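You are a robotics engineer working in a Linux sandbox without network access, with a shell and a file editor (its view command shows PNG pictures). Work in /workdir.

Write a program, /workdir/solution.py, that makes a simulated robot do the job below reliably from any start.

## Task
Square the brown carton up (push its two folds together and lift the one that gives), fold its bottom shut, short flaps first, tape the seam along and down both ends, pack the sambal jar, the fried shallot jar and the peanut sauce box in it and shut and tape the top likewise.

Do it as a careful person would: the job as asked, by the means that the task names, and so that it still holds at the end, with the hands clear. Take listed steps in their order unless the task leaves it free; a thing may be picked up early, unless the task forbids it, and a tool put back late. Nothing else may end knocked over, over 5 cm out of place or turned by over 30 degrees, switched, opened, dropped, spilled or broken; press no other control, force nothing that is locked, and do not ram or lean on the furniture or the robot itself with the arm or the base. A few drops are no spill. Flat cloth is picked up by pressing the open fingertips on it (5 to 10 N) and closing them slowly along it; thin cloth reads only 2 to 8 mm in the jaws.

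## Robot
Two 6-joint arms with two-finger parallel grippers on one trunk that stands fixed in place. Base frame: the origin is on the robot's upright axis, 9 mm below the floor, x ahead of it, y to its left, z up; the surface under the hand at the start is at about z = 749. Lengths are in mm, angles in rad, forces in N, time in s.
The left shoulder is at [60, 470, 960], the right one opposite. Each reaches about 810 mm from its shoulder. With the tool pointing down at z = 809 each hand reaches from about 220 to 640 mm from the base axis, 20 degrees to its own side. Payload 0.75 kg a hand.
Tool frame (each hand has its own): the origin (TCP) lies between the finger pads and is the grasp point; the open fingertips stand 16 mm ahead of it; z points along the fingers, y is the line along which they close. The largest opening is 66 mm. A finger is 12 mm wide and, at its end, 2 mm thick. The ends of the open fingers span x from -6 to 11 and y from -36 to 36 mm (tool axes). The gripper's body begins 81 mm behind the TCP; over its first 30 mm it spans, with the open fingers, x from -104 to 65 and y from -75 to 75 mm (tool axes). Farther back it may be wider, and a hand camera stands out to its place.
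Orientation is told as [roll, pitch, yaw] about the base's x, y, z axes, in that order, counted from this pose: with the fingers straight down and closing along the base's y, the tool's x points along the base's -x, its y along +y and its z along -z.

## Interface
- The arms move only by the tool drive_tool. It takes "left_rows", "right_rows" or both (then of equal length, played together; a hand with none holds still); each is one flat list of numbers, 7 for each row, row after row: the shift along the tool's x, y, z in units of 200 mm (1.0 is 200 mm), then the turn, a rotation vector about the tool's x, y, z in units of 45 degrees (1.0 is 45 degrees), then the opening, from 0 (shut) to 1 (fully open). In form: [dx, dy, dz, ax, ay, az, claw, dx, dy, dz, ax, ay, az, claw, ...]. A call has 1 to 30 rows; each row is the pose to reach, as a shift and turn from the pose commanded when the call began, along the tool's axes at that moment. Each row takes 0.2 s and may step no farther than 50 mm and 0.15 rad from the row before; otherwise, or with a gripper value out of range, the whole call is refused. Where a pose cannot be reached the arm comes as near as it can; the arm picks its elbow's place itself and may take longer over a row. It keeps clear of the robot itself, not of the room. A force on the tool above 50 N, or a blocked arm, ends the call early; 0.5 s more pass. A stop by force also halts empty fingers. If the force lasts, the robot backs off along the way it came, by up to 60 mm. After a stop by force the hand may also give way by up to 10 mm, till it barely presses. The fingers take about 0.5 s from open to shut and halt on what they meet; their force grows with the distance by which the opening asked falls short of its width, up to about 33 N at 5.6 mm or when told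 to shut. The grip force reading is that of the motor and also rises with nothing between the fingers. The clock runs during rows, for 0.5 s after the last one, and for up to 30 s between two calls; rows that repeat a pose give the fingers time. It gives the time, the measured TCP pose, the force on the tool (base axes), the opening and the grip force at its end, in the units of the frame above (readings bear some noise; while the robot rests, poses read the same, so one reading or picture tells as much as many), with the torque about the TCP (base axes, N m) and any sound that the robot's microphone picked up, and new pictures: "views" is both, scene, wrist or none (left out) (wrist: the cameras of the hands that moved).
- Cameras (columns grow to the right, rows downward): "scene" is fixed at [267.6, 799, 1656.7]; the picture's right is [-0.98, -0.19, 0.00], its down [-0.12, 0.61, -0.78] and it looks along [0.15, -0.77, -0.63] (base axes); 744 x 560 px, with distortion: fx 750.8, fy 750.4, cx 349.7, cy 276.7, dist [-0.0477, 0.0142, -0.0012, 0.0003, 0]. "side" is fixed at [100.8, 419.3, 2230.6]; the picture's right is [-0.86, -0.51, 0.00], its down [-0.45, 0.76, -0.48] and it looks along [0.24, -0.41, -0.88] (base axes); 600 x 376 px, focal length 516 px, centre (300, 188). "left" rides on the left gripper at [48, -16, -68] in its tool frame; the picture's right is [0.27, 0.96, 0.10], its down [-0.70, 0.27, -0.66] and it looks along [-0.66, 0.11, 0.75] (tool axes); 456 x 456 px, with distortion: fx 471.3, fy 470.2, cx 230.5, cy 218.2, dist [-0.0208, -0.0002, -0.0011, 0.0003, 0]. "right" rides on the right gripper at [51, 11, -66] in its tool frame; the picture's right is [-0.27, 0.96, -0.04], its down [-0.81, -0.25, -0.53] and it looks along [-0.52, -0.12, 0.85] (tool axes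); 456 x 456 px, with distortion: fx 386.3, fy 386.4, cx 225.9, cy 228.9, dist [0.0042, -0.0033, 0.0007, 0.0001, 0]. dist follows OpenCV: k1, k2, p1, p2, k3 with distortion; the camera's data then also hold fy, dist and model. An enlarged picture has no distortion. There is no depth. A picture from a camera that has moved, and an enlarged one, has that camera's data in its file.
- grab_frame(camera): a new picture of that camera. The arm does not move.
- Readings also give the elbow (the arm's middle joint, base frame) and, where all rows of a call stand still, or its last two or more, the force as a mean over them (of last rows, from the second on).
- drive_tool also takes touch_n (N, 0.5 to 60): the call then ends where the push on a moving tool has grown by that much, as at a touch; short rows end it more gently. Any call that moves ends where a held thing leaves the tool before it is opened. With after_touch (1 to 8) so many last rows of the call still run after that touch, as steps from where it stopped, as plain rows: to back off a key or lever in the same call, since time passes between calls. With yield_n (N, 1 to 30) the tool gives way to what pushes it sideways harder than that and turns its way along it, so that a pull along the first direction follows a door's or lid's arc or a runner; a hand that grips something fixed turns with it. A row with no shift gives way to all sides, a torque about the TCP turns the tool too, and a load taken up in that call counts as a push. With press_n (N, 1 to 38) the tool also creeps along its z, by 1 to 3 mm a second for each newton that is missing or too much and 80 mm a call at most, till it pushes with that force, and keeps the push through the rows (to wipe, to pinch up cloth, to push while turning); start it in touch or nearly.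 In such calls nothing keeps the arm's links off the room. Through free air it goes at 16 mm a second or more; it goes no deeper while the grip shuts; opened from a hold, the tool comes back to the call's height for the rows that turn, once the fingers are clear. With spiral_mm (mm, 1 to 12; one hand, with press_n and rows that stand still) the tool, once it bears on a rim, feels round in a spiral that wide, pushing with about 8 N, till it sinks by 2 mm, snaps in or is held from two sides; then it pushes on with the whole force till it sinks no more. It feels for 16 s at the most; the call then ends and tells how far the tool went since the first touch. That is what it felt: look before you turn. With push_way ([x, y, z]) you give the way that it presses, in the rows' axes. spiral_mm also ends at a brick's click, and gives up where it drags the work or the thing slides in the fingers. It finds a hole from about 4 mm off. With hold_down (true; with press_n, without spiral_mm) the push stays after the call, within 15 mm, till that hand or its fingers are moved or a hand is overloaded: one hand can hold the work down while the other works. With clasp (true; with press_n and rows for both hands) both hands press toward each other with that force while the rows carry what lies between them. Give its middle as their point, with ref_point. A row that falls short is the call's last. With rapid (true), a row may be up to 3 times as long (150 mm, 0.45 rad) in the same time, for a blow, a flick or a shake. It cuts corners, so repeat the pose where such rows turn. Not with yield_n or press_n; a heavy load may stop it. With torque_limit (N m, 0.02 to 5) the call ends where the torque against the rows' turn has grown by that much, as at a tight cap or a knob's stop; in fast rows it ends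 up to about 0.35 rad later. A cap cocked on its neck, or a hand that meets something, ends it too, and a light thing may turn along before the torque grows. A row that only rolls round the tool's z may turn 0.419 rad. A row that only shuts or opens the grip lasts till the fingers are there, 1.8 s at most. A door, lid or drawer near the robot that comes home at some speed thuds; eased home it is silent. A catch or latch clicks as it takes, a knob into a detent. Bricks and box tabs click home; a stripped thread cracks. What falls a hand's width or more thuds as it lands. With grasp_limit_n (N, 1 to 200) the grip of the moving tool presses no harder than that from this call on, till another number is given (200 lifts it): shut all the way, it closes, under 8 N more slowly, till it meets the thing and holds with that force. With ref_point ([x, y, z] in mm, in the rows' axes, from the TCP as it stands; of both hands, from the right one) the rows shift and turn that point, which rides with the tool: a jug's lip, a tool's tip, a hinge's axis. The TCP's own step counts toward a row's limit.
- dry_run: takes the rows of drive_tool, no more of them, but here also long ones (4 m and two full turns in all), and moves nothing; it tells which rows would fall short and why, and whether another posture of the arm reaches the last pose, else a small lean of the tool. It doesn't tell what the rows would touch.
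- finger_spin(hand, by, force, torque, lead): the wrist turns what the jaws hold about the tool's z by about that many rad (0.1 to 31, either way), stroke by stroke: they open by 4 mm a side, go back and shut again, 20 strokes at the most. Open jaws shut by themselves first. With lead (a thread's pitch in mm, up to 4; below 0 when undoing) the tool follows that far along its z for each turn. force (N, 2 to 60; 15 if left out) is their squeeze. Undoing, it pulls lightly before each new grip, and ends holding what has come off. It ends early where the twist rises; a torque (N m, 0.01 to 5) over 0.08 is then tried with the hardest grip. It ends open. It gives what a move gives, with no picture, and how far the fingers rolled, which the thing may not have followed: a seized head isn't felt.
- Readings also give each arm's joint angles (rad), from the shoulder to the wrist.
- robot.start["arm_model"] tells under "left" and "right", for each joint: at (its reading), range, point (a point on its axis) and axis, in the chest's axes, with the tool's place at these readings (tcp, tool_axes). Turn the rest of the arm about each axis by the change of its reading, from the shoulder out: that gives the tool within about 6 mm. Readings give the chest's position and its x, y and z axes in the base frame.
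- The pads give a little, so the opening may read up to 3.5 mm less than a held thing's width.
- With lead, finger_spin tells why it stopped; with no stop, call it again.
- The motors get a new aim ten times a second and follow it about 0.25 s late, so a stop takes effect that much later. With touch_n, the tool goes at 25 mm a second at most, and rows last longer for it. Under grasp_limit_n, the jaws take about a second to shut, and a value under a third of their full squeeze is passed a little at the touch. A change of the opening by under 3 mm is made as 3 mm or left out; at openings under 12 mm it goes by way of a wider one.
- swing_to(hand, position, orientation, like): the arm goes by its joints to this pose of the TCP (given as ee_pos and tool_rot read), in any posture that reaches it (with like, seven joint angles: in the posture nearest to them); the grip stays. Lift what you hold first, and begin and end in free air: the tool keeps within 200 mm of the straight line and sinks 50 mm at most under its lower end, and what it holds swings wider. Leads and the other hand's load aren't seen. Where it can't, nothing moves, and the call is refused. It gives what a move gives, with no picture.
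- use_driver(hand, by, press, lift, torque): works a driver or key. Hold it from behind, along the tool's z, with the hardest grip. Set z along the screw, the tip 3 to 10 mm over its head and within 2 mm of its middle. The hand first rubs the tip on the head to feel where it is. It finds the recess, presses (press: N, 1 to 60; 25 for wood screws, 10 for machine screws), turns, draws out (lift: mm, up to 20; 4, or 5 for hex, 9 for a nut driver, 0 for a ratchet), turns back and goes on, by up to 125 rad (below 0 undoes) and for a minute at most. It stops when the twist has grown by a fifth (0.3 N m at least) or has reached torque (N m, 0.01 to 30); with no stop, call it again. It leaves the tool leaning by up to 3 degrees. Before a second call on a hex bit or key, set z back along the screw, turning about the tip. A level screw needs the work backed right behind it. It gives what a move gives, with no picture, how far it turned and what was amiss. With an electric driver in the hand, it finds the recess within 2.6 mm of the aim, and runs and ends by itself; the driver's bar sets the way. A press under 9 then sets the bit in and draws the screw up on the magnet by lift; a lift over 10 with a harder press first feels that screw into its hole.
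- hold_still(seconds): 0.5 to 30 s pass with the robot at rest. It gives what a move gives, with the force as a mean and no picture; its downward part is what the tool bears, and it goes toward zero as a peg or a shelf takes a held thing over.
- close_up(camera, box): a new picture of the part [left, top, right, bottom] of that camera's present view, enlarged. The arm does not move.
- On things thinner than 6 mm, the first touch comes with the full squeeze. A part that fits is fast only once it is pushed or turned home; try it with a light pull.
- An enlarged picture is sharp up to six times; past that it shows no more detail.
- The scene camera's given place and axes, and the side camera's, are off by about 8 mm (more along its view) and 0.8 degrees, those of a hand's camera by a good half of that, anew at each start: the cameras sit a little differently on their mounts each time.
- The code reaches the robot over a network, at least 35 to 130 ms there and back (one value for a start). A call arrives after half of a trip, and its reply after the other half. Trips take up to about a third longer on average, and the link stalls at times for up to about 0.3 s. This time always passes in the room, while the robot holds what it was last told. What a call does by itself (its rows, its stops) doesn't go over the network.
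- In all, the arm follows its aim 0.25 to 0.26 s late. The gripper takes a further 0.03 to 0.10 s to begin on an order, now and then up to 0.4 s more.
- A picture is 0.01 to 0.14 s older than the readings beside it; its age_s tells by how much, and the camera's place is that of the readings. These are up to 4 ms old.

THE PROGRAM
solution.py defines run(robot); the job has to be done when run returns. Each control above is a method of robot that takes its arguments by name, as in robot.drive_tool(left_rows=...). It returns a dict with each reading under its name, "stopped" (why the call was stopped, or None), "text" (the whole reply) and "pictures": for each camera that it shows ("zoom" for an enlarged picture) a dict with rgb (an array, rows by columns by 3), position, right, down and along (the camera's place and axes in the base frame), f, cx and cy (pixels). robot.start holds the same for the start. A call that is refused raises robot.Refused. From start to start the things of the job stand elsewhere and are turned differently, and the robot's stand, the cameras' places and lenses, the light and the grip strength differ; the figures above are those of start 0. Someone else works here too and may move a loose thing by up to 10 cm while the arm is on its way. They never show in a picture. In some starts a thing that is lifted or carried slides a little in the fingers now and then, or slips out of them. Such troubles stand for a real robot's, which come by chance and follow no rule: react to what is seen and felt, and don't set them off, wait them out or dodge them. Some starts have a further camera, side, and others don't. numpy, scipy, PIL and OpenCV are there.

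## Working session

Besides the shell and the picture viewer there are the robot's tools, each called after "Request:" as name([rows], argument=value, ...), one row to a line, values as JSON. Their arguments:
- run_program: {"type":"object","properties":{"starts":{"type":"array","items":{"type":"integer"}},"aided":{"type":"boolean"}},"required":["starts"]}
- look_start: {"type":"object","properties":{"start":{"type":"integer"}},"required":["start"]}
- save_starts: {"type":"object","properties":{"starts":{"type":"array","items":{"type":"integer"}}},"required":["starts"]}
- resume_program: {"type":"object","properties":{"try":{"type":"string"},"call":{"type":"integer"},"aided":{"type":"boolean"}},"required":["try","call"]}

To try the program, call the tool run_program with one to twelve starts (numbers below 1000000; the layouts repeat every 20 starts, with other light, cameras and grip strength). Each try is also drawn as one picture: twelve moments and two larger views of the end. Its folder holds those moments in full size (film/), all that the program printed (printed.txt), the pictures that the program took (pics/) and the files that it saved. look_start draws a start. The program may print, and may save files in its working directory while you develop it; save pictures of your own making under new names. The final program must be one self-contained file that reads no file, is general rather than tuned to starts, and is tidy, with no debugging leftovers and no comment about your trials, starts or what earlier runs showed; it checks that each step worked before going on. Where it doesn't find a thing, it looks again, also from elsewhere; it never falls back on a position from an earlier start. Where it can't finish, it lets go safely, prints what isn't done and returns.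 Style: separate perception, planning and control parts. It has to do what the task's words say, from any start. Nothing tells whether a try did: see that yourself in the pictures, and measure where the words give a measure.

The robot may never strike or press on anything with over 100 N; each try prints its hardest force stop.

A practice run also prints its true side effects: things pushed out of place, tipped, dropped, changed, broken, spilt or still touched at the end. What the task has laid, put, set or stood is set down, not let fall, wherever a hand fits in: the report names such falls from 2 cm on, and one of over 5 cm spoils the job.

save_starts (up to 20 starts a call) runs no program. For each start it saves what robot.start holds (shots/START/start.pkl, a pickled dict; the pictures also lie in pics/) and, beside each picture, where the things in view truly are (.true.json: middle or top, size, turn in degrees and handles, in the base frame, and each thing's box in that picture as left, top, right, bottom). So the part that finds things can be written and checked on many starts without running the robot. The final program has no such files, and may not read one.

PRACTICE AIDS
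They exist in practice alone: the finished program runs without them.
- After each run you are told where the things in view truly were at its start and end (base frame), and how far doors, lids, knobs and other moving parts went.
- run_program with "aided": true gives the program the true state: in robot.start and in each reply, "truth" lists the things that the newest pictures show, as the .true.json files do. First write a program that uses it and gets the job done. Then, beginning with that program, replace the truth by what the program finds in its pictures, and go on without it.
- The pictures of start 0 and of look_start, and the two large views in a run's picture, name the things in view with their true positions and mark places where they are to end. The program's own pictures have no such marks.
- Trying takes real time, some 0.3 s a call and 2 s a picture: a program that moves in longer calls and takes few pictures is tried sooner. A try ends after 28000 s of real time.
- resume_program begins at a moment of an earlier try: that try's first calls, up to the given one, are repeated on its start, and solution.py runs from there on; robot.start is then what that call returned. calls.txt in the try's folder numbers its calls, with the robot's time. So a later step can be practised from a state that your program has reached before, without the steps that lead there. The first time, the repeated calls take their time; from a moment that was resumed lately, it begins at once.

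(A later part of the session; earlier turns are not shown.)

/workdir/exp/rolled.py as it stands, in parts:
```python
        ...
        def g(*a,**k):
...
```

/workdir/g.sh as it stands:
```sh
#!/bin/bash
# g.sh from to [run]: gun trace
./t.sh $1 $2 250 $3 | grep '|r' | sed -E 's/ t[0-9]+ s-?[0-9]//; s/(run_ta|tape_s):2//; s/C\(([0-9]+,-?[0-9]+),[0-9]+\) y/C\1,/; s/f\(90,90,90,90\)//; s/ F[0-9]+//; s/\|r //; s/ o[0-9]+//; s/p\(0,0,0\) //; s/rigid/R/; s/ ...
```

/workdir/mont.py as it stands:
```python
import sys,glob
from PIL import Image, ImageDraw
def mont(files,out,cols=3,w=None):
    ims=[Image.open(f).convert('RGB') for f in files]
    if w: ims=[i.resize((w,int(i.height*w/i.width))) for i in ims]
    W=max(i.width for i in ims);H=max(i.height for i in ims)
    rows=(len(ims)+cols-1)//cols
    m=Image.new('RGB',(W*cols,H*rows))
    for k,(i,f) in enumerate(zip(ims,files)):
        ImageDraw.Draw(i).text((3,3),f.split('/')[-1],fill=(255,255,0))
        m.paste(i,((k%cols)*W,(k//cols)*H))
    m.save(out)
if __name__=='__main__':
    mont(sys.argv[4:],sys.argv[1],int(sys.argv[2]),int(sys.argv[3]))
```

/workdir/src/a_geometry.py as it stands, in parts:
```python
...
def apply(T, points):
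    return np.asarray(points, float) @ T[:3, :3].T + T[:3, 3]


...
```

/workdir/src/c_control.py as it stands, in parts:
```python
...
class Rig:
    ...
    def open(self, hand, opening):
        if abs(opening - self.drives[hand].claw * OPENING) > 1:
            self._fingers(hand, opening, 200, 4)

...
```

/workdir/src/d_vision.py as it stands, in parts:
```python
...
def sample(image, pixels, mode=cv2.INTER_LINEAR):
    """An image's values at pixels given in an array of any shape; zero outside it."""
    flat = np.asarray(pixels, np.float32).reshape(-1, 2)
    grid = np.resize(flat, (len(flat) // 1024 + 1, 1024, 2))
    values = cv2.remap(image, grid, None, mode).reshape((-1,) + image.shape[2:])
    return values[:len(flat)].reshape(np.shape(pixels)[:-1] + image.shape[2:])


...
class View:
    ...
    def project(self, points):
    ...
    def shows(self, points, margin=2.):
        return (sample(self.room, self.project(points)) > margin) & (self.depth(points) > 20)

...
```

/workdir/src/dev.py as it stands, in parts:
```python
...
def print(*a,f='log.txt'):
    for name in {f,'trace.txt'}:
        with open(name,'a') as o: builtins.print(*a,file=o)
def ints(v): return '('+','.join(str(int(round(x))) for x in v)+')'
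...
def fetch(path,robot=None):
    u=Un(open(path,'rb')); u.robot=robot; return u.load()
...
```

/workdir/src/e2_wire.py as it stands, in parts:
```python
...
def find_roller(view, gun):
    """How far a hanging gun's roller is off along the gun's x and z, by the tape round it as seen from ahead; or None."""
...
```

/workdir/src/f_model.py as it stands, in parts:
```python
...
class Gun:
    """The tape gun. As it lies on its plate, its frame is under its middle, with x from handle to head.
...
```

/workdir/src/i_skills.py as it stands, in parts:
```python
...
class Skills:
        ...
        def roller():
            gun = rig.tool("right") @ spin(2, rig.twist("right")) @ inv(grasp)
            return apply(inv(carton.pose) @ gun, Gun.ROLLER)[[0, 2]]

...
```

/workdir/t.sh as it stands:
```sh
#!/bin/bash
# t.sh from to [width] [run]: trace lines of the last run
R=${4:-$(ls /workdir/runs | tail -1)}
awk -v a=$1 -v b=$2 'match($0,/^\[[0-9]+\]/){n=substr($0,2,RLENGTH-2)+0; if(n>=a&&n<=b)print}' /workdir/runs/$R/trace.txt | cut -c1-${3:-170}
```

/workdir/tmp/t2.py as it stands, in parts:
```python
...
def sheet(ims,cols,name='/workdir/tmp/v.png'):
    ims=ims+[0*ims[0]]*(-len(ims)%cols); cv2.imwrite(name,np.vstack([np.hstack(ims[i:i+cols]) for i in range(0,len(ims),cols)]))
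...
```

```bash
cd /workdir && cat tmp/why.py; ls runs/07[015]_*/see*roller* | wc -l; ls runs/06*/see*roller* | wc -l; ls tmp/*.py | tr '\n' ' '; grep -l roller tmp/*.py; sed -n '/^class Gun/,/^class Good/p' src/f_model.py
```

```text
__name__='x'; exec(open('/workdir/tmp/mock.py').read())
def refix(job,run):
    d=fetch(glob.glob(f'/workdir/runs/{run}/see*fixtures.pkl')[-1]); job.scene.fixtures=find_fixtures(d['views'],*d['more'])
LOG=[]; _br=best_reach
def best_reach(space,ways,room=20.):
    r=_br(space,ways,room); LOG.append((space,r,[f.name for f in traceback.extract_stack()[-4:-1]])); return r
def why(space,r,st):
    if r.posture is None: print(st,space.arm.hand,'no posture',ints(r.poses[0][:3,3]),ints(r.poses[-1][:3,3])); return
    path=space.arm.follow(r.posture,r.poses[1:],30.); C=space.clearances(path); i,j=np.unravel_index(C.argmin(),C.shape); c,rr=space.arm.spheres(path,space.opening,space.held)
    b=min(space.boxes,key=lambda b:b.distance(c[i,j]))
    print(st,space.arm.hand,f'{r.rating:.2f} leeway {space.arm.leeway(path).min():.2f} clear {C.min():.0f} at {i}/{len(path)} sphere',ints(c[i,j]),rr[j],'tool',ints(apply(inv(space.arm.tool(path[i])),c[i,j])),'box',ints(b.pose[:3,3]),ints(b.half),round(b.distance(c[i,j])-rr[j]))
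if len(sys.argv)>1:
  for path in sys.argv[2:]:
    job,i,n,T=fetch('/workdir/runs/'+path,R())
    if glob.glob('/workdir/runs/'+path.split('/')[0]+'/see*fixtures.pkl'): refix(job,path.split('/')[0])
    LOG.clear(); m=mock(job,i); print(path,m,[(g.name[:4],ints(g.pose[:2,3]),round(deg(heading(g.pose[:,0])))) for g in job.scene.goods.values()])
    if m!='ok':
        for x in LOG[-int(sys.argv[1]):]: why(*x)
60
20
tmp/a1.py tmp/a2.py tmp/a3.py tmp/an1.py tmp/an10.py tmp/an11.py tmp/an2.py tmp/an3.py tmp/an3lib.py tmp/an4.py tmp/an5.py tmp/an6.py tmp/an7.py tmp/an8.py tmp/an9.py tmp/b1.py tmp/b2.py tmp/b3.py tmp/b4.py tmp/b5.py tmp/b6.py tmp/cfg.py tmp/d1.py tmp/e.py tmp/e1.py tmp/ed.py tmp/f1.py tmp/f2.py tmp/f3.py tmp/f4.py tmp/f5.py tmp/f6.py tmp/g1.py tmp/g2.py tmp/g3.py tmp/h1.py tmp/h2.py tmp/k1.py tmp/k2.py tmp/k3.py tmp/lay.py tmp/lib.py tmp/mock.py tmp/noisy.py tmp/off.py tmp/s1.py tmp/showv.py tmp/t1.py tmp/t2.py tmp/t3.py tmp/t4.py tmp/t5.py tmp/t6.py tmp/t7.py tmp/top.py tmp/tops.py tmp/why.py tmp/h2.py
tmp/s1.py
class Gun:
    """The tape gun. As it lies on its plate, its frame is under its middle, with x from handle to head.

    After a fall it may rest rolled about that x by some quarter turns.
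    """
    pose: np.ndarray
    quarters: int = 0

    ROLLER, ROLLER_RADIUS = vec(141.5, -49.5, 29), 12.
    ROLL, ROLL_RADIUS = vec(36, 9.5, 0), 54.
    TAPE = 48.                       # its width
    MASS, BALANCE = .4, vec(25, 0, 29)
    GRASP = tips_at(vec(-38, -18, 22), TOOL_DOWN)
    HANDLE = Box.spanning((-153, -28.5, 13), (-22, -7, 44))

    @classmethod
    def rests(cls, base):
        """The gun in each way it can rest on a level frame: on either side, on its roller, or at any pitch on its roll's rim."""
        ways = [(0, np.eye(4)), (2, shift(58 * UP)), (3, shift(45 * UP) @ spin(1, rad(-6.4)))]
        ways += [(1, shift(cls.ROLL_RADIUS * UP) @ spin(1, pitch) @ shift(-cls.ROLL[0], 0, cls.ROLL[1]))
                 for pitch in rad(np.linspace(-21.5, 49, 10))]
        return [cls(base @ pose @ spin(0, -quarters * np.pi / 2), quarters) for quarters, pose in ways]

    def boxes(self):
        spans = [((-18, -45, 0), (90, 64, 56)), ((80, -62, 0), (154, -10, 58)), ((-153, -30, 0), (-18, -6, 46))]
        return [Box.spanning(*span, self.pose) for span in spans]

    def spheres(self):
        spheres = np.r_[[(*(self.ROLL + 32 * along(a) + 29 * UP), 30) for a in np.arange(8) * np.pi / 4],
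                        *[beads((135, -42, z, 20), (105, -28, z, 22), 2) for z in (14, 44)],
                        beads((-140, -18, 29, 20), (-30, -18, 29, 20), 6)]
        return np.c_[apply(self.pose, spheres[:, :3]), spheres[:, 3]]


def inside(corner, points):
    """How far points lie inside the table's edges that meet in its near left corner."""
    return (apply(inv(corner), points)[..., :2] * [1, -1]).min(-1)


@dataclass
class Scene:
    """What is known of the table and the things on it."""
    table: float
    fixtures: list                   # boxes round what is to be left alone
    carton: Carton = None
    gun: Gun = None
    goods: dict = field(default_factory=dict)
    packed: list = field(default_factory=list)
    corner: np.ndarray = None        # frame in the table's near left corner
    gun_home: np.ndarray = None      # where the gun lay when it was first taken
    in_hand: str = None

    def loose_goods(self):
        return [good for name, good in self.goods.items() if name not in self.packed]

    def boxes(self, *but):
        but = (*but, self.in_hand)
        things = {name: [good.box()] for name, good in self.goods.items()}
        things["table"] = [Box.spanning((150, -1200, 0), (1500, 900, self.table))]
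        things["carton"] = self.carton.panels() if self.carton else []
        things["gun"] = self.gun.boxes() if self.gun else []
        return self.fixtures + [box for name, boxes in things.items() if name not in but for box in boxes]
```

```bash
cd /workdir && cat tmp/mock.py tmp/off.py | cut -c1-250; cat tmp/h2.py | cut -c1-250; cat tmp/ed.py
```

```text
"""offline dry run with a perfect robot and a world that follows the plans: python3 tmp/mock.py RUN/stateN.pkl ..."""
exec(open('/workdir/tmp/t2.py').read()); os.chdir('/tmp/mock')
Rig.joints=lambda s,h: s.drives[h].goal
Rig.opening=lambda s,h: s.drives[h].claw*66 or s.w.get(h,0)
def _grip(s,h,force=200): s.drives[h].claw=0; s.w[h]=21 if force==200 else 44; return s.w[h]
def _open(s,h,o): s.drives[h].claw=o/66; s.w[h]=0
Rig.restart=lambda *a,**k:None; Rig.grip=_grip; Rig.open=_open; Rig.w={}
Rig.lag=lambda s,h: vec(0,0,4*('depth' in sys._getframe(1).f_locals))
class R:
    Refused=KeyError
    def __getattr__(s,n): return lambda **k: dict(stopped=None,text='',heard='rip')
Eyes._confirm=lambda s,n,t,v:t
for n in('find_box','find_jars','find_gun','find_packed','find_carton'): setattr(Eyes,n,lambda *a:None)
Eyes.check_hold=lambda s,*a:Gun.GRASP
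Eyes._overview=lambda *a:[]; Cameras.take=lambda *a:None
RETRY=os.environ.get("RETRY")
def mock(job,a=0,b=None):
    for name,done,act in job.steps()[a:b]:
        try:
            job.nudge=0
            if RETRY: job.achieve(name,done,act)
            for k in range(4):
                if not done(): act()
            assert done()
        except Exception as e: return f'FAIL {name} {e!r} {[(f.name,f.lineno) for f in traceback.extract_tb(e.__traceback__)[1:]]}'
    return 'ok'
if __name__=='__main__':
  for path in sys.argv[1:]:
    job,i,n,T=fetch('/workdir/runs/'+path,R()); t0=time.time(); print(path,mock(job,i),round(time.time()-t0))
import pickle,os,numpy as np
os.makedirs('/tmp/mock',exist_ok=True); _p=print
exec(compile(open('/workdir/solution.py').read(),'/workdir/solution.py','exec')); print=lambda *a,f=0,**k:_p(*a,**k)
def load(path): return fetch('/workdir/runs/'+path)[0]
exec(open('/workdir/tmp/t2.py').read())
ims=[]
for n in (286,373):
    d=fetch(f'/workdir/runs/067_start6/see{n}_roller.pkl'); v=d['views'][0]; g=d['more'][0]; im=v.rgb[...,::-1].copy()
    for z in (-24,24):
        for x in (-12,12): cv2.circle(im,tuple(np.int32(v.project(apply(g.pose,Gun.ROLLER+(x,0,z))))),2,(255,0,0),-1)
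    ims.append(im)
sheet(ims,2)
def sub(p,a,b,n=1):
    p='/workdir/src/'+p+'.py' if '/' not in p else p; s=open(p).read(); assert s.count(a)>=1,(p,a); open(p,'w').write(s.replace(a,b) if n==0 else s.replace(a,b,n))
def cut(p,a,b,new):
    p='/workdir/src/'+p+'.py'; s=open(p).read(); i=s.index(a); j=s.index(b,i) if b else len(s); open(p,'w').write(s[:i]+new+s[j:])
```

```bash
cd /workdir && cat tmp/t2.py | cut -c1-220; cat > tmp/r1.py <<'EOF'
exec(open('/workdir/tmp/t2.py').read())
ims=[]
for p in sorted(glob.glob('/workdir/runs/0[67]*/see*roller.pkl')):
    try: d=fetch(p)
    except Exception as e: continue
    v=d['views'][0]; g,D=d['more']
    if not D: continue
    t=apply(D[0],Gun.ROLLER)-Gun.ROLLER; r=find_roller(v,g)
    bad=r is None or abs(r[0]-t[0])>4 or abs(r[2]-t[2])>7
    if bad:
        print(p[14:],r,ints(t))
        down, across = np.mgrid[-70:61:.5, -75:76:.5]
        points = apply(g.pose, Gun.ROLLER + np.dstack([down, 0 * down, across]))
        im=np.ascontiguousarray(sample(v.rgb,v.project(points))[...,::-1]); im[~v.shows(points)]//=2
        for q,c in((r,(255,0,0)),(t,(0,255,0))):
            if q is not None:
                for z in(-24,24): cv2.circle(im,(int(2*(q[2]+z+75)),int(2*(q[0]+12+70))),3,c,-1)
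        cv2.putText(im,p[14:33],(2,12),0,.45,(0,255,255)); ims.append(im)
sheet(ims,5)
EOF
python3 tmp/r1.py
```

```text
exec(open('/workdir/tmp/off.py').read()); import glob
def tgood(d,n):
    t=d['truth'][n]; return Good(n,d['off']@planar(*t['centre'][:2],t['foot_top_z'][0],rad(t['yaw'])*('box' in n)),vec(*t['size']),'jar' in n)
def tgun(d):
    t=d['truth']['red tape gun']; return Gun(d['off']@planar(*t['centre'][:2],t['foot_top_z'][0],rad(t['yaw'])))
def err(a,b,per=2*np.pi): return f"({a.pose[0,3]-b.pose[0,3]:.1f},{a.pose[1,3]-b.pose[1,3]:.1f},{deg(wrap(heading(a.pose[:,0])-heading(b.pose[:,0]),per)):.1f})"
def crop(v,things,size=300,others=()):
    W=[Wire(t) for t in things]; px=v.project(W[0].points); lo,hi=px.min(0),px.max(0); c=(lo+hi)/2; h=(hi-lo).max()*.62; k=size/(2*h)
    im=cv2.warpAffine(v.rgb[...,::-1].copy(),np.array([[k,0,size/2-k*c[0]],[0,k,size/2-k*c[1]]]),(size,size),flags=cv2.INTER_CUBIC)
    for w,col in zip(W,((255,0,0),(0,255,0))):
        for a in (v.project(w.points[w.seen(v,others)&v.shows(w.points)])-c)*k+size/2: cv2.circle(im,tuple(np.round(a).astype(int)),1,col,-1)
    return im
def sheet(ims,cols,name='/workdir/tmp/v.png'):
    ims=ims+[0*ims[0]]*(-len(ims)%cols); cv2.imwrite(name,np.vstack([np.hstack(ims[i:i+cols]) for i in range(0,len(ims),cols)]))
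def tcart(d):
    K=d['true']; K=replace(K,pose=d['off']@K.pose); b=K.base(d['scene'].table)
    return Carton.lying(b,K.skew) if K.pose[2,2]<.7 else Carton(b@shift(0,0,50 if K.pose[2,3]-b[2,3]<80 else Carton.RIM),K.flaps,K.skew)
def planpic(V,z,corner,boxes,cell=3.):
    plan=Plan(vec(500,-150,z),(350,800),cell); st=np.array([np.where(v.shows(plan.points)[...,None],plan.draw(v,v.rgb).astype(float),np.nan) for v in V])
    import warnings; warnings.simplefilter('ignore'); im=np.nan_to_num(np.nanmean(st,0)).astype(np.uint8)[...,::-1].copy()
    px=lambda P:np.int32((np.array(P)[:,:2]-plan.points[0,0,:2])/cell)
    cv2.polylines(im,[px(apply(corner,[(600,0,0),(0,0,0),(0,-1300,0)]))],False,(0,255,0))
    for b in boxes: cv2.polylines(im,[px(b.corners()[[0,2,6,4]])],True,(255,0,0)); cv2.putText(im,str(int(2*b.half[2])),tuple(px([b.pose[:3,3]])[0]),0,.4,(255,0,0))
    return im
062_start29/see344_roller.pkl [2. 0. 1.] (1,-4,8)
067_start6/see373_roller.pkl [ -4.   0. -17.] (-4,-1,-6)
071_start30/see618_roller.pkl [-6.  0.  1.] (-1,-4,-1)
075_start106/see296_roller.pkl None (-20,4,-84)
075_start108/see692_roller.pkl [-19.   0.   0.] (0,-6,0)
075_start108/see756_roller.pkl [-13.   0.   4.] (5,-6,2)
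075_start108/see820_roller.pkl [-12.   0.  -5.] (6,-7,-8)
075_start108/see887_roller.pkl [-19.   0.   2.] (0,-4,0)
075_start112/see646_roller.pkl [ -5.   0. -21.] (-5,1,-12)
075_start113/see640_roller.pkl [3. 0. 1.] (-1,-4,-4)
075_start117/see353_roller.pkl [5. 0. 1.] (5,-4,-9)
075_start117/see698_roller.pkl [ 1.  0. -1.] (1,-3,-10)
```

View /workdir/tmp/v.png

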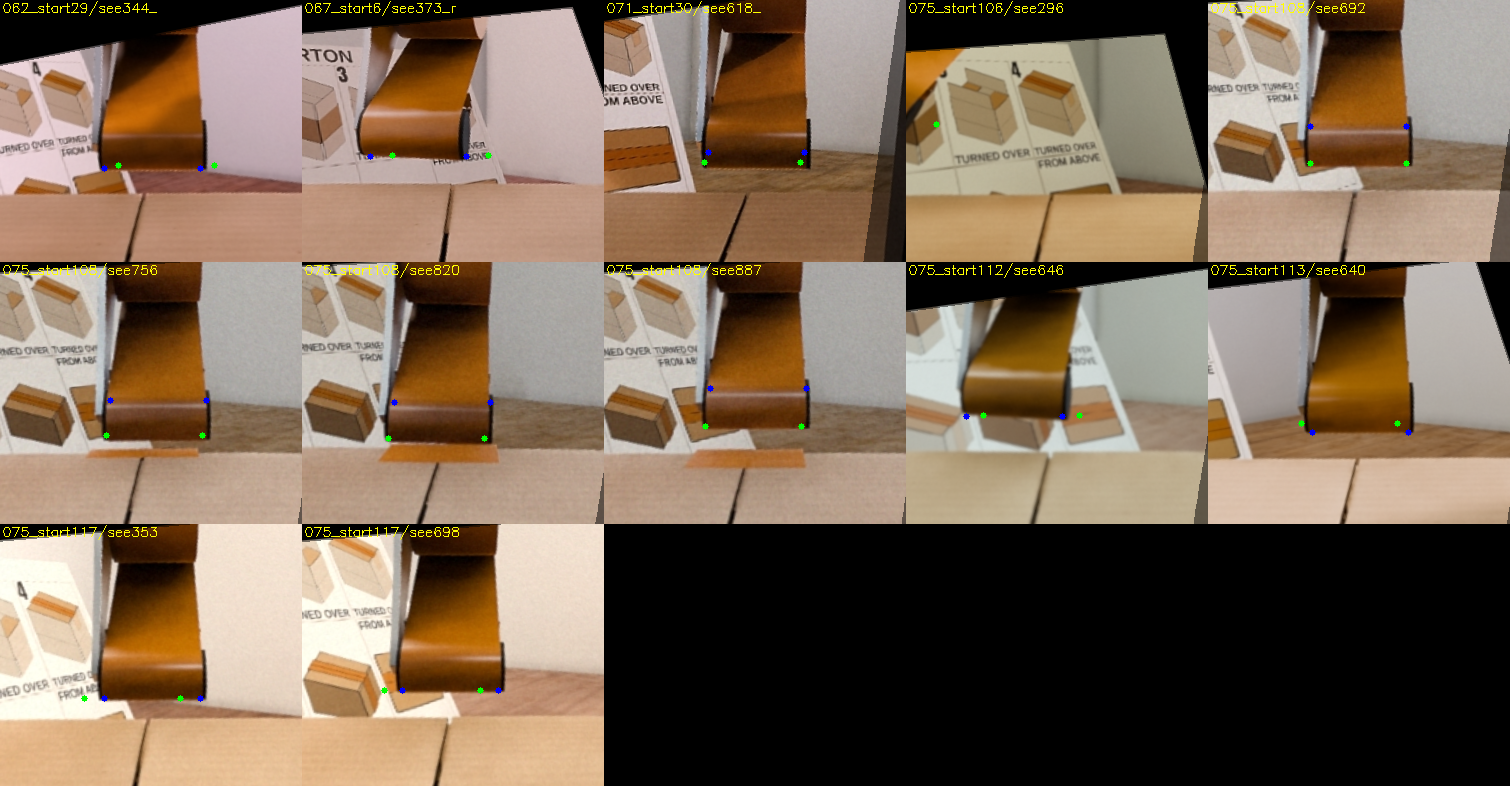

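```bash
cd /workdir && ./g.sh 630 668 075_start112; echo; ./g.sh 282 320 075_start106; ./t.sh 282 297 250 075_start106 | grep -oE "^\[[0-9]+\]|o[0-9]+ tw-?[0-9]+ F[0-9]+" | tr '\n' ' '; ./t.sh 630 668 250 075_start112 | grep -oE "^\[[0-9]+\]|o[0-9]+ tw-?[0-9]+ F[0-9]+" | tr '\n' ' '
```

```text
[630] grip_g:2598 C413,-60,-64 f(87,50,87,48) e(0,0,-1) 
[632] grip_g:2602 C413,-60,-64 f(87,50,87,48) e(0,0,-2) 
[633] grip_g:2603 C413,-60,-64 f(87,50,87,48) e(0,0,-2) 
[634] 640 C413,-60,-64 f(87,50,87,48) e(27,-62,-182) tw-4 R(521,-126,50) T(532,-133,44) tw(-2,0) 
[635] 640 C413,-60,-64 f(87,50,87,48) e(-3,-1,-1) tw-3 R(422,-188,61) T(437,-191,66) tw(0,1) 
[644] 713 C413,-60,-64  e(0,-2,-4) tw-3 R(122,-3,64) T(119,10,70) tw(-1,1) 
[645] 714 C413,-61,-64  e(-1,0,0) tw-3 R(120,-2,68) T(120,11,73) tw(0,1) 
[647] 717 C413,-61,-64  e(0,2,0) tw-3 R(117,-20,5) T(118,-6,9) tw(0,1) 
[648] 717 C413,-61,-64  e(0,0,2) tw-3 R(120,-20,7) T(121,-7,11) tw(0,1) 
[649] 717 C413,-61,-64  e(1,0,-1) tw-3 R(122,-21,5) T(120,-9,9) tw(-1,0) 
[650] 718 C413,-61,-64  e(4,-7,-3) tw-3 R(116,-21,2) T(115,-8,6) tw(-1,0) 
[651] 718 C413,-61,-64  e(-1,0,-3) p(-2,4,0) tw-2 R(106,-22,3) T(115,-23,6) tw(3,-4) 
[652] 718 C413,-61,-65  e(-2,2,-5) p(-2,5,0) tw-2 R(104,-24,1) T(114,-22,5) tw(3,-3) 
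[653] 718 C413,-61,-65  e(-4,4,-4) p(-2,5,0) tw-3 R(101,-24,3) T(116,-23,6) tw(5,-3) 
[654] 718 C413,-61,-65  e(-4,5,-4) p(-3,6,0) tw-5 R(95,-24,5) T(114,-23,7) tw(6,-3) 
[655] 718 C413,-61,-65  e(-6,6,-4) p(-3,6,0) tw-8 R(86,-25,7) T(116,-23,8) tw(9,-3) 
[656] 718 C413,-61,-65  e(-6,7,-4) p(-3,7,0) tw-12 R(76,-25,9) T(114,-23,8) tw(12,-3) 
[657] 718 C413,-61,-65  e(-6,6,-4) p(-4,7,0) tw-15 R(66,-25,13) T(115,-23,8) tw(15,-3) 
[658] 718 C413,-61,-65  e(-6,7,-5) p(-4,8,0) tw-19 R(54,-25,17) T(115,-23,8) tw(19,-3) 
[659] 718 C413,-61,-64  e(-6,6,-5) p(-4,8,0) tw-22 R(45,-26,21) T(113,-23,8) tw(22,-3) 
[660] 718 C413,-61,-64  e(2,-4,-3) tw-16 R(65,-19,26) T(114,-20,11) tw(15,-3) 
[661] 718 C413,-61,-64  e(1,-3,-1) tw-11 R(81,-21,21) T(115,-21,11) tw(11,-3) 
[662] 718 C413,-61,-64  e(2,-4,-2) tw-4 R(98,-21,16) T(114,-20,9) tw(5,-3) 
[663] 718 C413,-61,-64  e(2,-4,-2) tw-0 R(120,-22,13) T(122,-22,8) tw(0,-3) 
[664] 718 C413,-61,-64  e(2,-4,-1) tw0 R(131,-21,13) T(135,-19,7) tw(0,-3) 
[665] 647 C413,-61,-64  e(2,-4,-2) tw0 R(132,-22,12) T(135,-20,7) tw(0,-3) 
[666] 648 C413,-61,-64  e(2,-4,-4) tw0 R(132,-22,80) T(135,-20,75) tw(1,-3) 
[667] 652 C413,-61,-64 f(89,86,89,86) e(0,1,1) tw-0 R(424,-182,64) 
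[668] back_o:2339 C417,-68,-65 f(88,68,88,69) |l e(3,-6,16) e(1,0,4) p(0,0,0) o0 tw-0 R(419,-178,68) 

[282] grip_g:2603 C410,-63,-64 f(87,50,87,51) e(-1,2,0) 
[283] 640 C410,-63,-64 f(87,50,87,51) e(0,-62,-180) tw-0 R(560,-118,-19) T(567,-127,-22) tw(-1,3) 
[284] 640 C410,-63,-64 f(87,50,87,51) e(-1,-1,-1) tw-0 R(457,-139,-10) T(466,-146,-8) tw(-1,3) 
[290] 713 C410,-63,-64  e(-95,-169,-163) tw-0 R(363,-98,43) T(352,-130,-68) tw(3,35) 
[291] 713 C410,-63,-64  e(0,-1,-5) tw0 R(185,-118,38) T(152,-46,8) tw(1,28) 
[293] 713 C410,-63,-64  e(1,-1,-4) tw0 R(132,0,62) T(134,84,82) tw(2,28) 
[294] 714 C410,-63,-64  e(1,-1,-1) tw0 R(131,3,65) T(132,88,87) tw(1,29) 
[295] 714 C410,-63,-64  e(0,0,0) tw0 R(131,3,66) T(132,86,87) tw(1,28) 
[297] 717 C410,-63,-64  e(0,0,1) tw0 R(130,2,7) T(131,86,27) tw(1,28) 
[298] 718 C410,-63,-64  e(0,0,-2) tw0 R(115,1,4) T(116,86,25) tw(1,28) 
[299] 718 C410,-63,-64  e(-3,5,-2) p(-2,4,0) tw-0 R(107,0,4) T(114,85,24) tw(4,28) 
[300] 718 C410,-63,-64  e(-4,7,-4) p(-2,5,0) tw-2 R(101,-1,4) T(115,82,22) tw(6,28) 
[301] 718 C410,-63,-64  e(-5,8,-2) p(-3,5,0) tw-5 R(92,-1,8) T(115,81,24) tw(9,27) 
[302] 718 C410,-63,-64  e(-6,9,0) p(-3,6,0) tw-9 R(81,-1,12) T(114,81,26) tw(12,27) 
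[303] 718 C410,-63,-64  e(-7,9,0) p(-3,6,0) tw-14 R(67,-1,15) T(116,81,26) tw(17,27) 
[304] 718 C409,-63,-64  e(-6,10,1) p(-3,7,0) tw-18 R(52,1,22) T(115,81,25) tw(21,26) 
[305] 718 C409,-63,-65  e(-7,9,1) p(-4,7,0) tw-21 R(45,1,25) T(114,83,27) tw(23,26) 
[306] 647 C408,-64,-65  e(1,-1,2) tw-16 R(58,6,26) T(112,84,26) tw(18,26) 
[307] 648 C408,-64,-65  e(-2,2,-3) tw-0 R(56,4,91) T(58,72,93) tw(1,23) 
[308] 652 C408,-64,-65  e(1,0,-3) tw0 R(106,-32,94) T(88,35,86) tw(1,23) 
[310] 652 C408,-64,-65  e(8,192,-87) tw-0 R(340,-8,108) T(371,-17,-1) tw(2,34) 
[311] 652 C408,-64,-65  e(-1,1,-2) tw-0 R(456,-131,-11) T(551,-197,6) tw(3,35) 
[312] 653 C408,-64,-65  e(58,84,55) tw-9 R(571,-114,-9) T(630,-156,-36) tw(-9,22) 
[313] 653 C409,-64,-65  e(2,0,0) tw-0 R(707,-327,-89) T(715,-329,-89) tw(0,1) 
[314] leave_:2609 C409,-64,-65  e(0,1,0) 
[315] leave_:2609 C409,-64,-65  e(-2,1,0) 
[316] leave_:2611 C409,-64,-65  e(0,-1,0) 
[317] back_o:2339 C411,-66,-65 f(90,88,90,88) |l e(1,0,2) e(0,-1,0) p(0,0,0) o44 
[282] [283] o22 tw-0 F24 [284] o22 tw-0 F22 [285] [286] [289] [290] o22 tw-0 F23 [291] o22 tw0 F23 [293] o22 tw0 F23 [294] o22 tw0 F23 [295] o22 tw0 F23 [297] o22 tw0 F22 [630] [632] [633] [634] o23 tw-4 F34 [635] o22 tw-3 F33 [636] [637] [638] [639] [640] [643] [644] o22 tw-3 F33 [645] o22 tw-3 F33 [647] o22 tw-3 F33 [648] o22 tw-3 F34 [649] o22 tw-3 F33 [650] o22 tw-3 F32 [651] o22 tw-2 F33 [652] o22 tw-2 F33 [653] o22 tw-3 F34 [654] o23 tw-5 F34 [655] o24 tw-8 F33 [656] o25 tw-12 F33 [657] o26 tw-15 F33 [658] o27 tw-19 F33 [659] o29 tw-22 F33 [660] o26 tw-16 F33 [661] o24 tw-11 F33 [662] o23 tw-4 F33 [663] o22 tw-0 F33 [664] o22 tw0 F34 [665] o22 tw0 F33 [666] o22 tw0 F33 [667] o0 tw-0 F23 [668] o0 tw-0 F22 
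```

```bash
cd /workdir && cat src/g_route.py; for s in 102 106 110; do ls runs/074_start$s/pics | grep png | tail -75 | sed 's/.png//;s/_left/l/;s/_right/r/;s/_zoom/z/' | tr '\n' ' '; echo; done
```

```text
# ======================================================================================
# Planning: clearance and routes through free air
# ======================================================================================

TRUNK = Box.spanning((-400, -700, 0), (182, 700, 838))
ROOM = [TRUNK,
        Box.spanning((-900, -2000, 0), (-130, 2000, 3000)),
        Box.spanning((-900, -2000, 1480), (2000, 2000, 3000)),
        Box.spanning((-900, -2000, 0), (2000, -870, 3000)),
        Box.spanning((-900, 870, 0), (2000, 2000, 3000)),
        Box.spanning((780, -2000, 0), (2000, 2000, 3000)),
        Box.spanning((710, -2000, 1000), (2000, 2000, 3000))]
# Until the table is surveyed, the arms keep high over it, and higher still over its back.
TABLE_HEIGHT = 741.
UNSURVEYED = [Box.spanning((150, -1200, 0), (1500, 900, 850)), Box.spanning((620, -800, 0), (1500, 400, 1040))]
# The parts of the table (middle, half widths) in which things are looked for.
GOODS_AREA, GUN_AREA = ((470, 120), (290, 420)), ((460, -520), (290, 420))
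# Places (x, y) at which the hands look in the survey, and the headings of their looks in degrees.
SURVEY = {"left": [(350, 420, 20), (560, 420, 50), (600, 240, -20), (430, 80, -40)],
          "right": [(420, -640, -20), (600, -380, 0), (580, -120, 40)]}


class Space:
    """What one arm has to keep clear of: boxes, and the other arm in a posture."""

    ARM_GAP = 15.

    def __init__(self, rig, hand, boxes, other=None, opening=None, held=None):
        self.arm, drive, rest = rig.arms[hand], rig.drives[hand], rig.drives[OTHER[hand]]
        self.boxes = ROOM + list(boxes)
        self.opening = rig.opening(hand) if opening is None else opening
        self.held = drive.held if held is None else held
        centres, radii = rig.arms[OTHER[hand]].spheres(rest.goal if other is None else other,
                                                       rig.opening(OTHER[hand]), rest.held)
        self.other = centres[0], radii + self.ARM_GAP

    def clearances(self, postures):
        """For each posture, how far each of the arm's spheres is from anything."""
        centres, radii = self.arm.spheres(postures, self.opening, self.held)
        others, sizes = self.other
        square = (centres ** 2).sum(-1)[..., None] - 2 * centres @ others.T + (others ** 2).sum(-1)
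        nearest = (np.sqrt(np.maximum(square, 0)) - sizes).min(-1)
        for box in self.boxes:
            nearest = np.minimum(nearest, box.distance(centres))
        return nearest - radii

    def clearance(self, postures):
        return self.clearances(postures).min()

    def rate(self, poses, room=20.):
        """How well the arm can go through some poses (up to 1; below 0, not at all), and in which posture it begins.

        The rating falls near the joints' ends and with less room than this round the arm.
        """
        best = (-np.inf, None)
        for q in self.arm.postures(poses[0]):
            path = self.arm.follow(q, poses[1:], 30.)
            if path is not None and self.arm.unfolded(path).all():
                ease = min(self.arm.leeway(path).min() / .3, self.clearance(path) / room, 1)
                if ease * (1 if q[4] > 0 else .7) > best[0]:
                    best = (ease * (1 if q[4] > 0 else .7), q)
        return best

    def route(self, start, goal):
        """A joint path that keeps a wide margin if it can, and near its ends as much as they have themselves."""
        ends = np.array([start, goal])
        at_ends = self.clearances(ends)
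        places = self.arm.spheres(ends, self.opening, self.held)[0]
        weights = vec(600, 600, 450, 250, 300, 150) + (0 if self.held is None else 100)

        def line(a, b):
            return np.linspace(a, b, int(norm((b - a) * weights) / 22) + 2)

        def free(a, b):
            path = line(a, b)
            for postures in (path[4::8], path):
                if len(postures):
                    centres = self.arm.spheres(postures, self.opening, self.held)[0]
                    need = np.minimum(*(c - 1.5 + .2 * norm(centres - p) for c, p in zip(at_ends, places)))
                    if (self.clearances(postures) < np.minimum(need, margin)).any():
                        return False
                    if not self.arm.unfolded(postures).all():
                        return False
            return True

        for margin in (25, 14, 6):
            corners = [start, goal] if free(start, goal) else self._search(start, goal, free, weights)
            if corners:
                return np.concatenate([line(a, b) for a, b in itertools.pairwise(corners)])
        raise OutOfReach(f"the {self.arm.hand} arm finds no free way")

    def _search(self, start, goal, free, weights):
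        """Corners of a free path, from two random trees grown toward each other; None if they do not meet."""
        random = np.random.default_rng(0)
        spread = vec(.5, .7, .7, .8, .7, .6)
        low = np.maximum(np.minimum(start, goal) - spread, np.maximum(self.arm.low + .05, [-9, -9, .4, -9, -9, -9]))
        high = np.minimum(np.maximum(start, goal) + spread, self.arm.high - .05)
        low[4] = max(low[4], min(.25, start[4], goal[4]))
        trees = [[[start]], [[goal]]]
        for tree in trees:
            pose = self.arm.tool(tree[0][0])
            for away, distance in itertools.product((UP, -pose[:3, 2]), (50, 120)):
                q = self.arm.joints(shift(distance * away) @ pose, tree[0][0])
                if q is not None and free(tree[0][0], q):
                    tree.append(tree[0] + [q])

        def nearest(tree, q):
            return min(tree, key=lambda branch: norm((branch[-1] - q) * weights))

        for turn in range(1500):
            target = random.uniform(low, high)
            branch = nearest(trees[turn % 2], target)
            q = branch[-1] + (target - branch[-1]) * min(1, random.uniform(40, 300) / norm((target - branch[-1]) * weights))
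            if not free(branch[-1], q):
                continue
            trees[turn % 2].append(branch + [q])
            meeting = nearest(trees[1 - turn % 2], q)
            if free(q, meeting[-1]):
                corners = (branch + [q] + meeting[::-1])[::-1 if turn % 2 else 1]
                for _ in range(50):
                    (i, a), (j, b) = (divmod(t, 1) for t in np.sort(random.uniform(0, len(corners) - 1, 2)))
                    i, j = int(i), int(j)
                    a, b = (corners[k] + t * (corners[k + 1] - corners[k]) for k, t in ((i, a), (j, b)))
                    if i < j and free(a, b):
                        corners = corners[:i + 1] + [a, b] + corners[j + 1:]
                return corners
        return None


def travel(rig, hand, posture, boxes, speed=220.):
    """Take an arm through free air to a posture."""
    if np.abs(posture - rig.drives[hand].goal).max() > 1e-3:
        rig.traverse(hand, Space(rig, hand, boxes).route(rig.drives[hand].goal, posture), speed)


def viewpoint(cameras, space, target, ray, distance):
    """A free posture in which a hand's camera looks at a point, about along a ray and from a distance, or None."""
    random, arm = np.random.default_rng(0), space.arm
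    back, upright = inv(cameras.mount(arm.hand)), UP + unit(level(target - arm.shoulder))
    for spread in np.linspace(0, 1, 600):
        look = unit(ray + .4 * spread * random.normal(size=3))
        camera = frame(aim(look, y=upright + 8 * spread * random.normal(size=3)),
                       target - distance * (1 + .2 * spread * random.normal()) * look)
        q = arm.joints(camera @ spin(0, -.1) @ back)
        if q is not None and arm.leeway(q) > .12 and abs(q[3]) < 1.9 and arm.unfolded(q) and space.clearance(q) > 40:
            return q
    return None


def viewpoints(cameras, space, target, seed, count=60):
    """Random free postures in which a hand's camera looks at a point from above."""
    random, arm, found = np.random.default_rng(seed), space.arm, []
    back = inv(cameras.mount(arm.hand))
    for _ in range(60 * count):
        ray = unit(random.normal(size=3))
        if ray[2] > -.55:
            continue
        camera = frame(aim(ray, x=random.normal(size=3)), target - random.uniform(330, 560) * ray)
        q = arm.joints(camera @ spin(0, -.1) @ back)
        if q is not None and arm.leeway(q) > .12 and abs(q[3]) < 1.7 and abs(q[5]) < 2.2 \
                and arm.unfolded(q) and space.clearance(q) > 45:
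            found.append(q)
            if len(found) == count:
                break
    return np.reshape(found, (-1, 6))


def most_varied(postures, count, first):
    """Some postures that differ most from each other, in an order that keeps the ways short."""
    weights = vec(1.5, 1.5, 1.5, 1, 1.5, .7)
    chosen = list(postures[:1])
    while len(chosen) < min(count, len(postures)):
        chosen.append(max(postures, key=lambda q: norm((np.array(chosen) - q) * weights).min()))
    tour = [first]
    while chosen:
        tour.append(chosen.pop(int(np.argmin(norm(np.array(chosen) - tour[-1])))))
    return tour[1:]

383z 388l 433l 436r 437z 438z 441l 442z 444l 445z 447r 448z 452r 460l 461z 462z 466l 516l 519r 520z 521z 523l 524z 527l 528z 530r 531z 534r 544l 545z 546z 554l 583l 586r 587z 588z 590l 591z 593l 594z 596r 597z 610l 612r 613z 614z 617l 618z 620l 621z 623r 624z 625z 637l 639r 640z 641z 643l 644z 646l 647z 649r 650z 651z 664l 666r 667z 668z 670l 671z 673l 674z 676r 677z 678z 
687r 688z 689z 695l 696r 697z 698z 743l 746r 747z 748z 756l 757r 758z 759z 771l 774r 775z 776z 780r 786l 787z 788z 798l 831l 834r 835z 836z 839r 840z 841z 844r 853l 854z 855z 863l 897l 900r 901z 902z 904r 905z 906z 913r 919l 920z 921z 927l 951l 954r 955z 956z 958r 959z 960z 965l 967r 968z 969z 971r 972z 973z 978l 980r 981z 982z 984r 985z 986z 991l 994r 995z 996z 998r 999z 
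592z 594r 595z 596z 603l 604r 605z 606z 616l 620r 621z 622z 629l 630r 631z 642l 644r 645z 646z 649r 650z 653l 654r 655z 666l 668r 669z 670z 672r 673z 674z 679l 680r 682z 683z 693l 696r 697z 698z 705l 706r 707z 718l 721r 722z 723z 725r 726z 735l 736r 737z 738z 748l 751r 752z 753z 760l 761r 762z 773l 775r 776z 777z 779r 780z 783l 784r 785z 797l 799r 800z 801z 803r 804z 805z 
```

```bash
cd /workdir && A=runs/074_start102/pics; B=runs/074_start106/pics; C=runs/074_start110/pics; python3 mont.py tmp/v.png 5 330 $A/388_left.png $A/433_left.png $A/436_right.png $A/466_left.png $A/516_left.png $A/519_right.png $A/554_left.png $A/586_right.png $B/798_left.png $B/834_right.png $B/863_left.png $B/900_right.png $B/927_left.png $B/954_right.png $B/958_right.png $C/589_left.png $C/596_zoom.png $C/603_left.png $C/616_left.png $C/620_right.png 2>&1 | tail -1; ls $C | grep png | sed -n '/^5[5-9]/p' | tr '\n' ' '
```

```text
FileNotFoundError: [Errno 2] No such file or directory: 'runs/074_start110/pics/589_left.png'
559_left.png 560_zoom.png 561_zoom.png 563_left.png 565_right.png 566_zoom.png 567_zoom.png 574_left.png 575_right.png 576_zoom.png 588_left.png 590_right.png 591_zoom.png 592_zoom.png 594_right.png 595_zoom.png 596_zoom.png 
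```

```bash
cd /workdir && A=runs/074_start102/pics; B=runs/074_start106/pics; C=runs/074_start110/pics; python3 mont.py tmp/v.png 5 330 $A/388_left.png $A/433_left.png $A/436_right.png $A/466_left.png $A/516_left.png $A/519_right.png $A/554_left.png $A/586_right.png $B/798_left.png $B/834_right.png $B/863_left.png $B/900_right.png $B/927_left.png $B/954_right.png $B/958_right.png $C/563_left.png $C/574_left.png $C/575_right.png $C/588_left.png $C/590_right.png 2>&1 | tail -1
```

```text
(no output)
```

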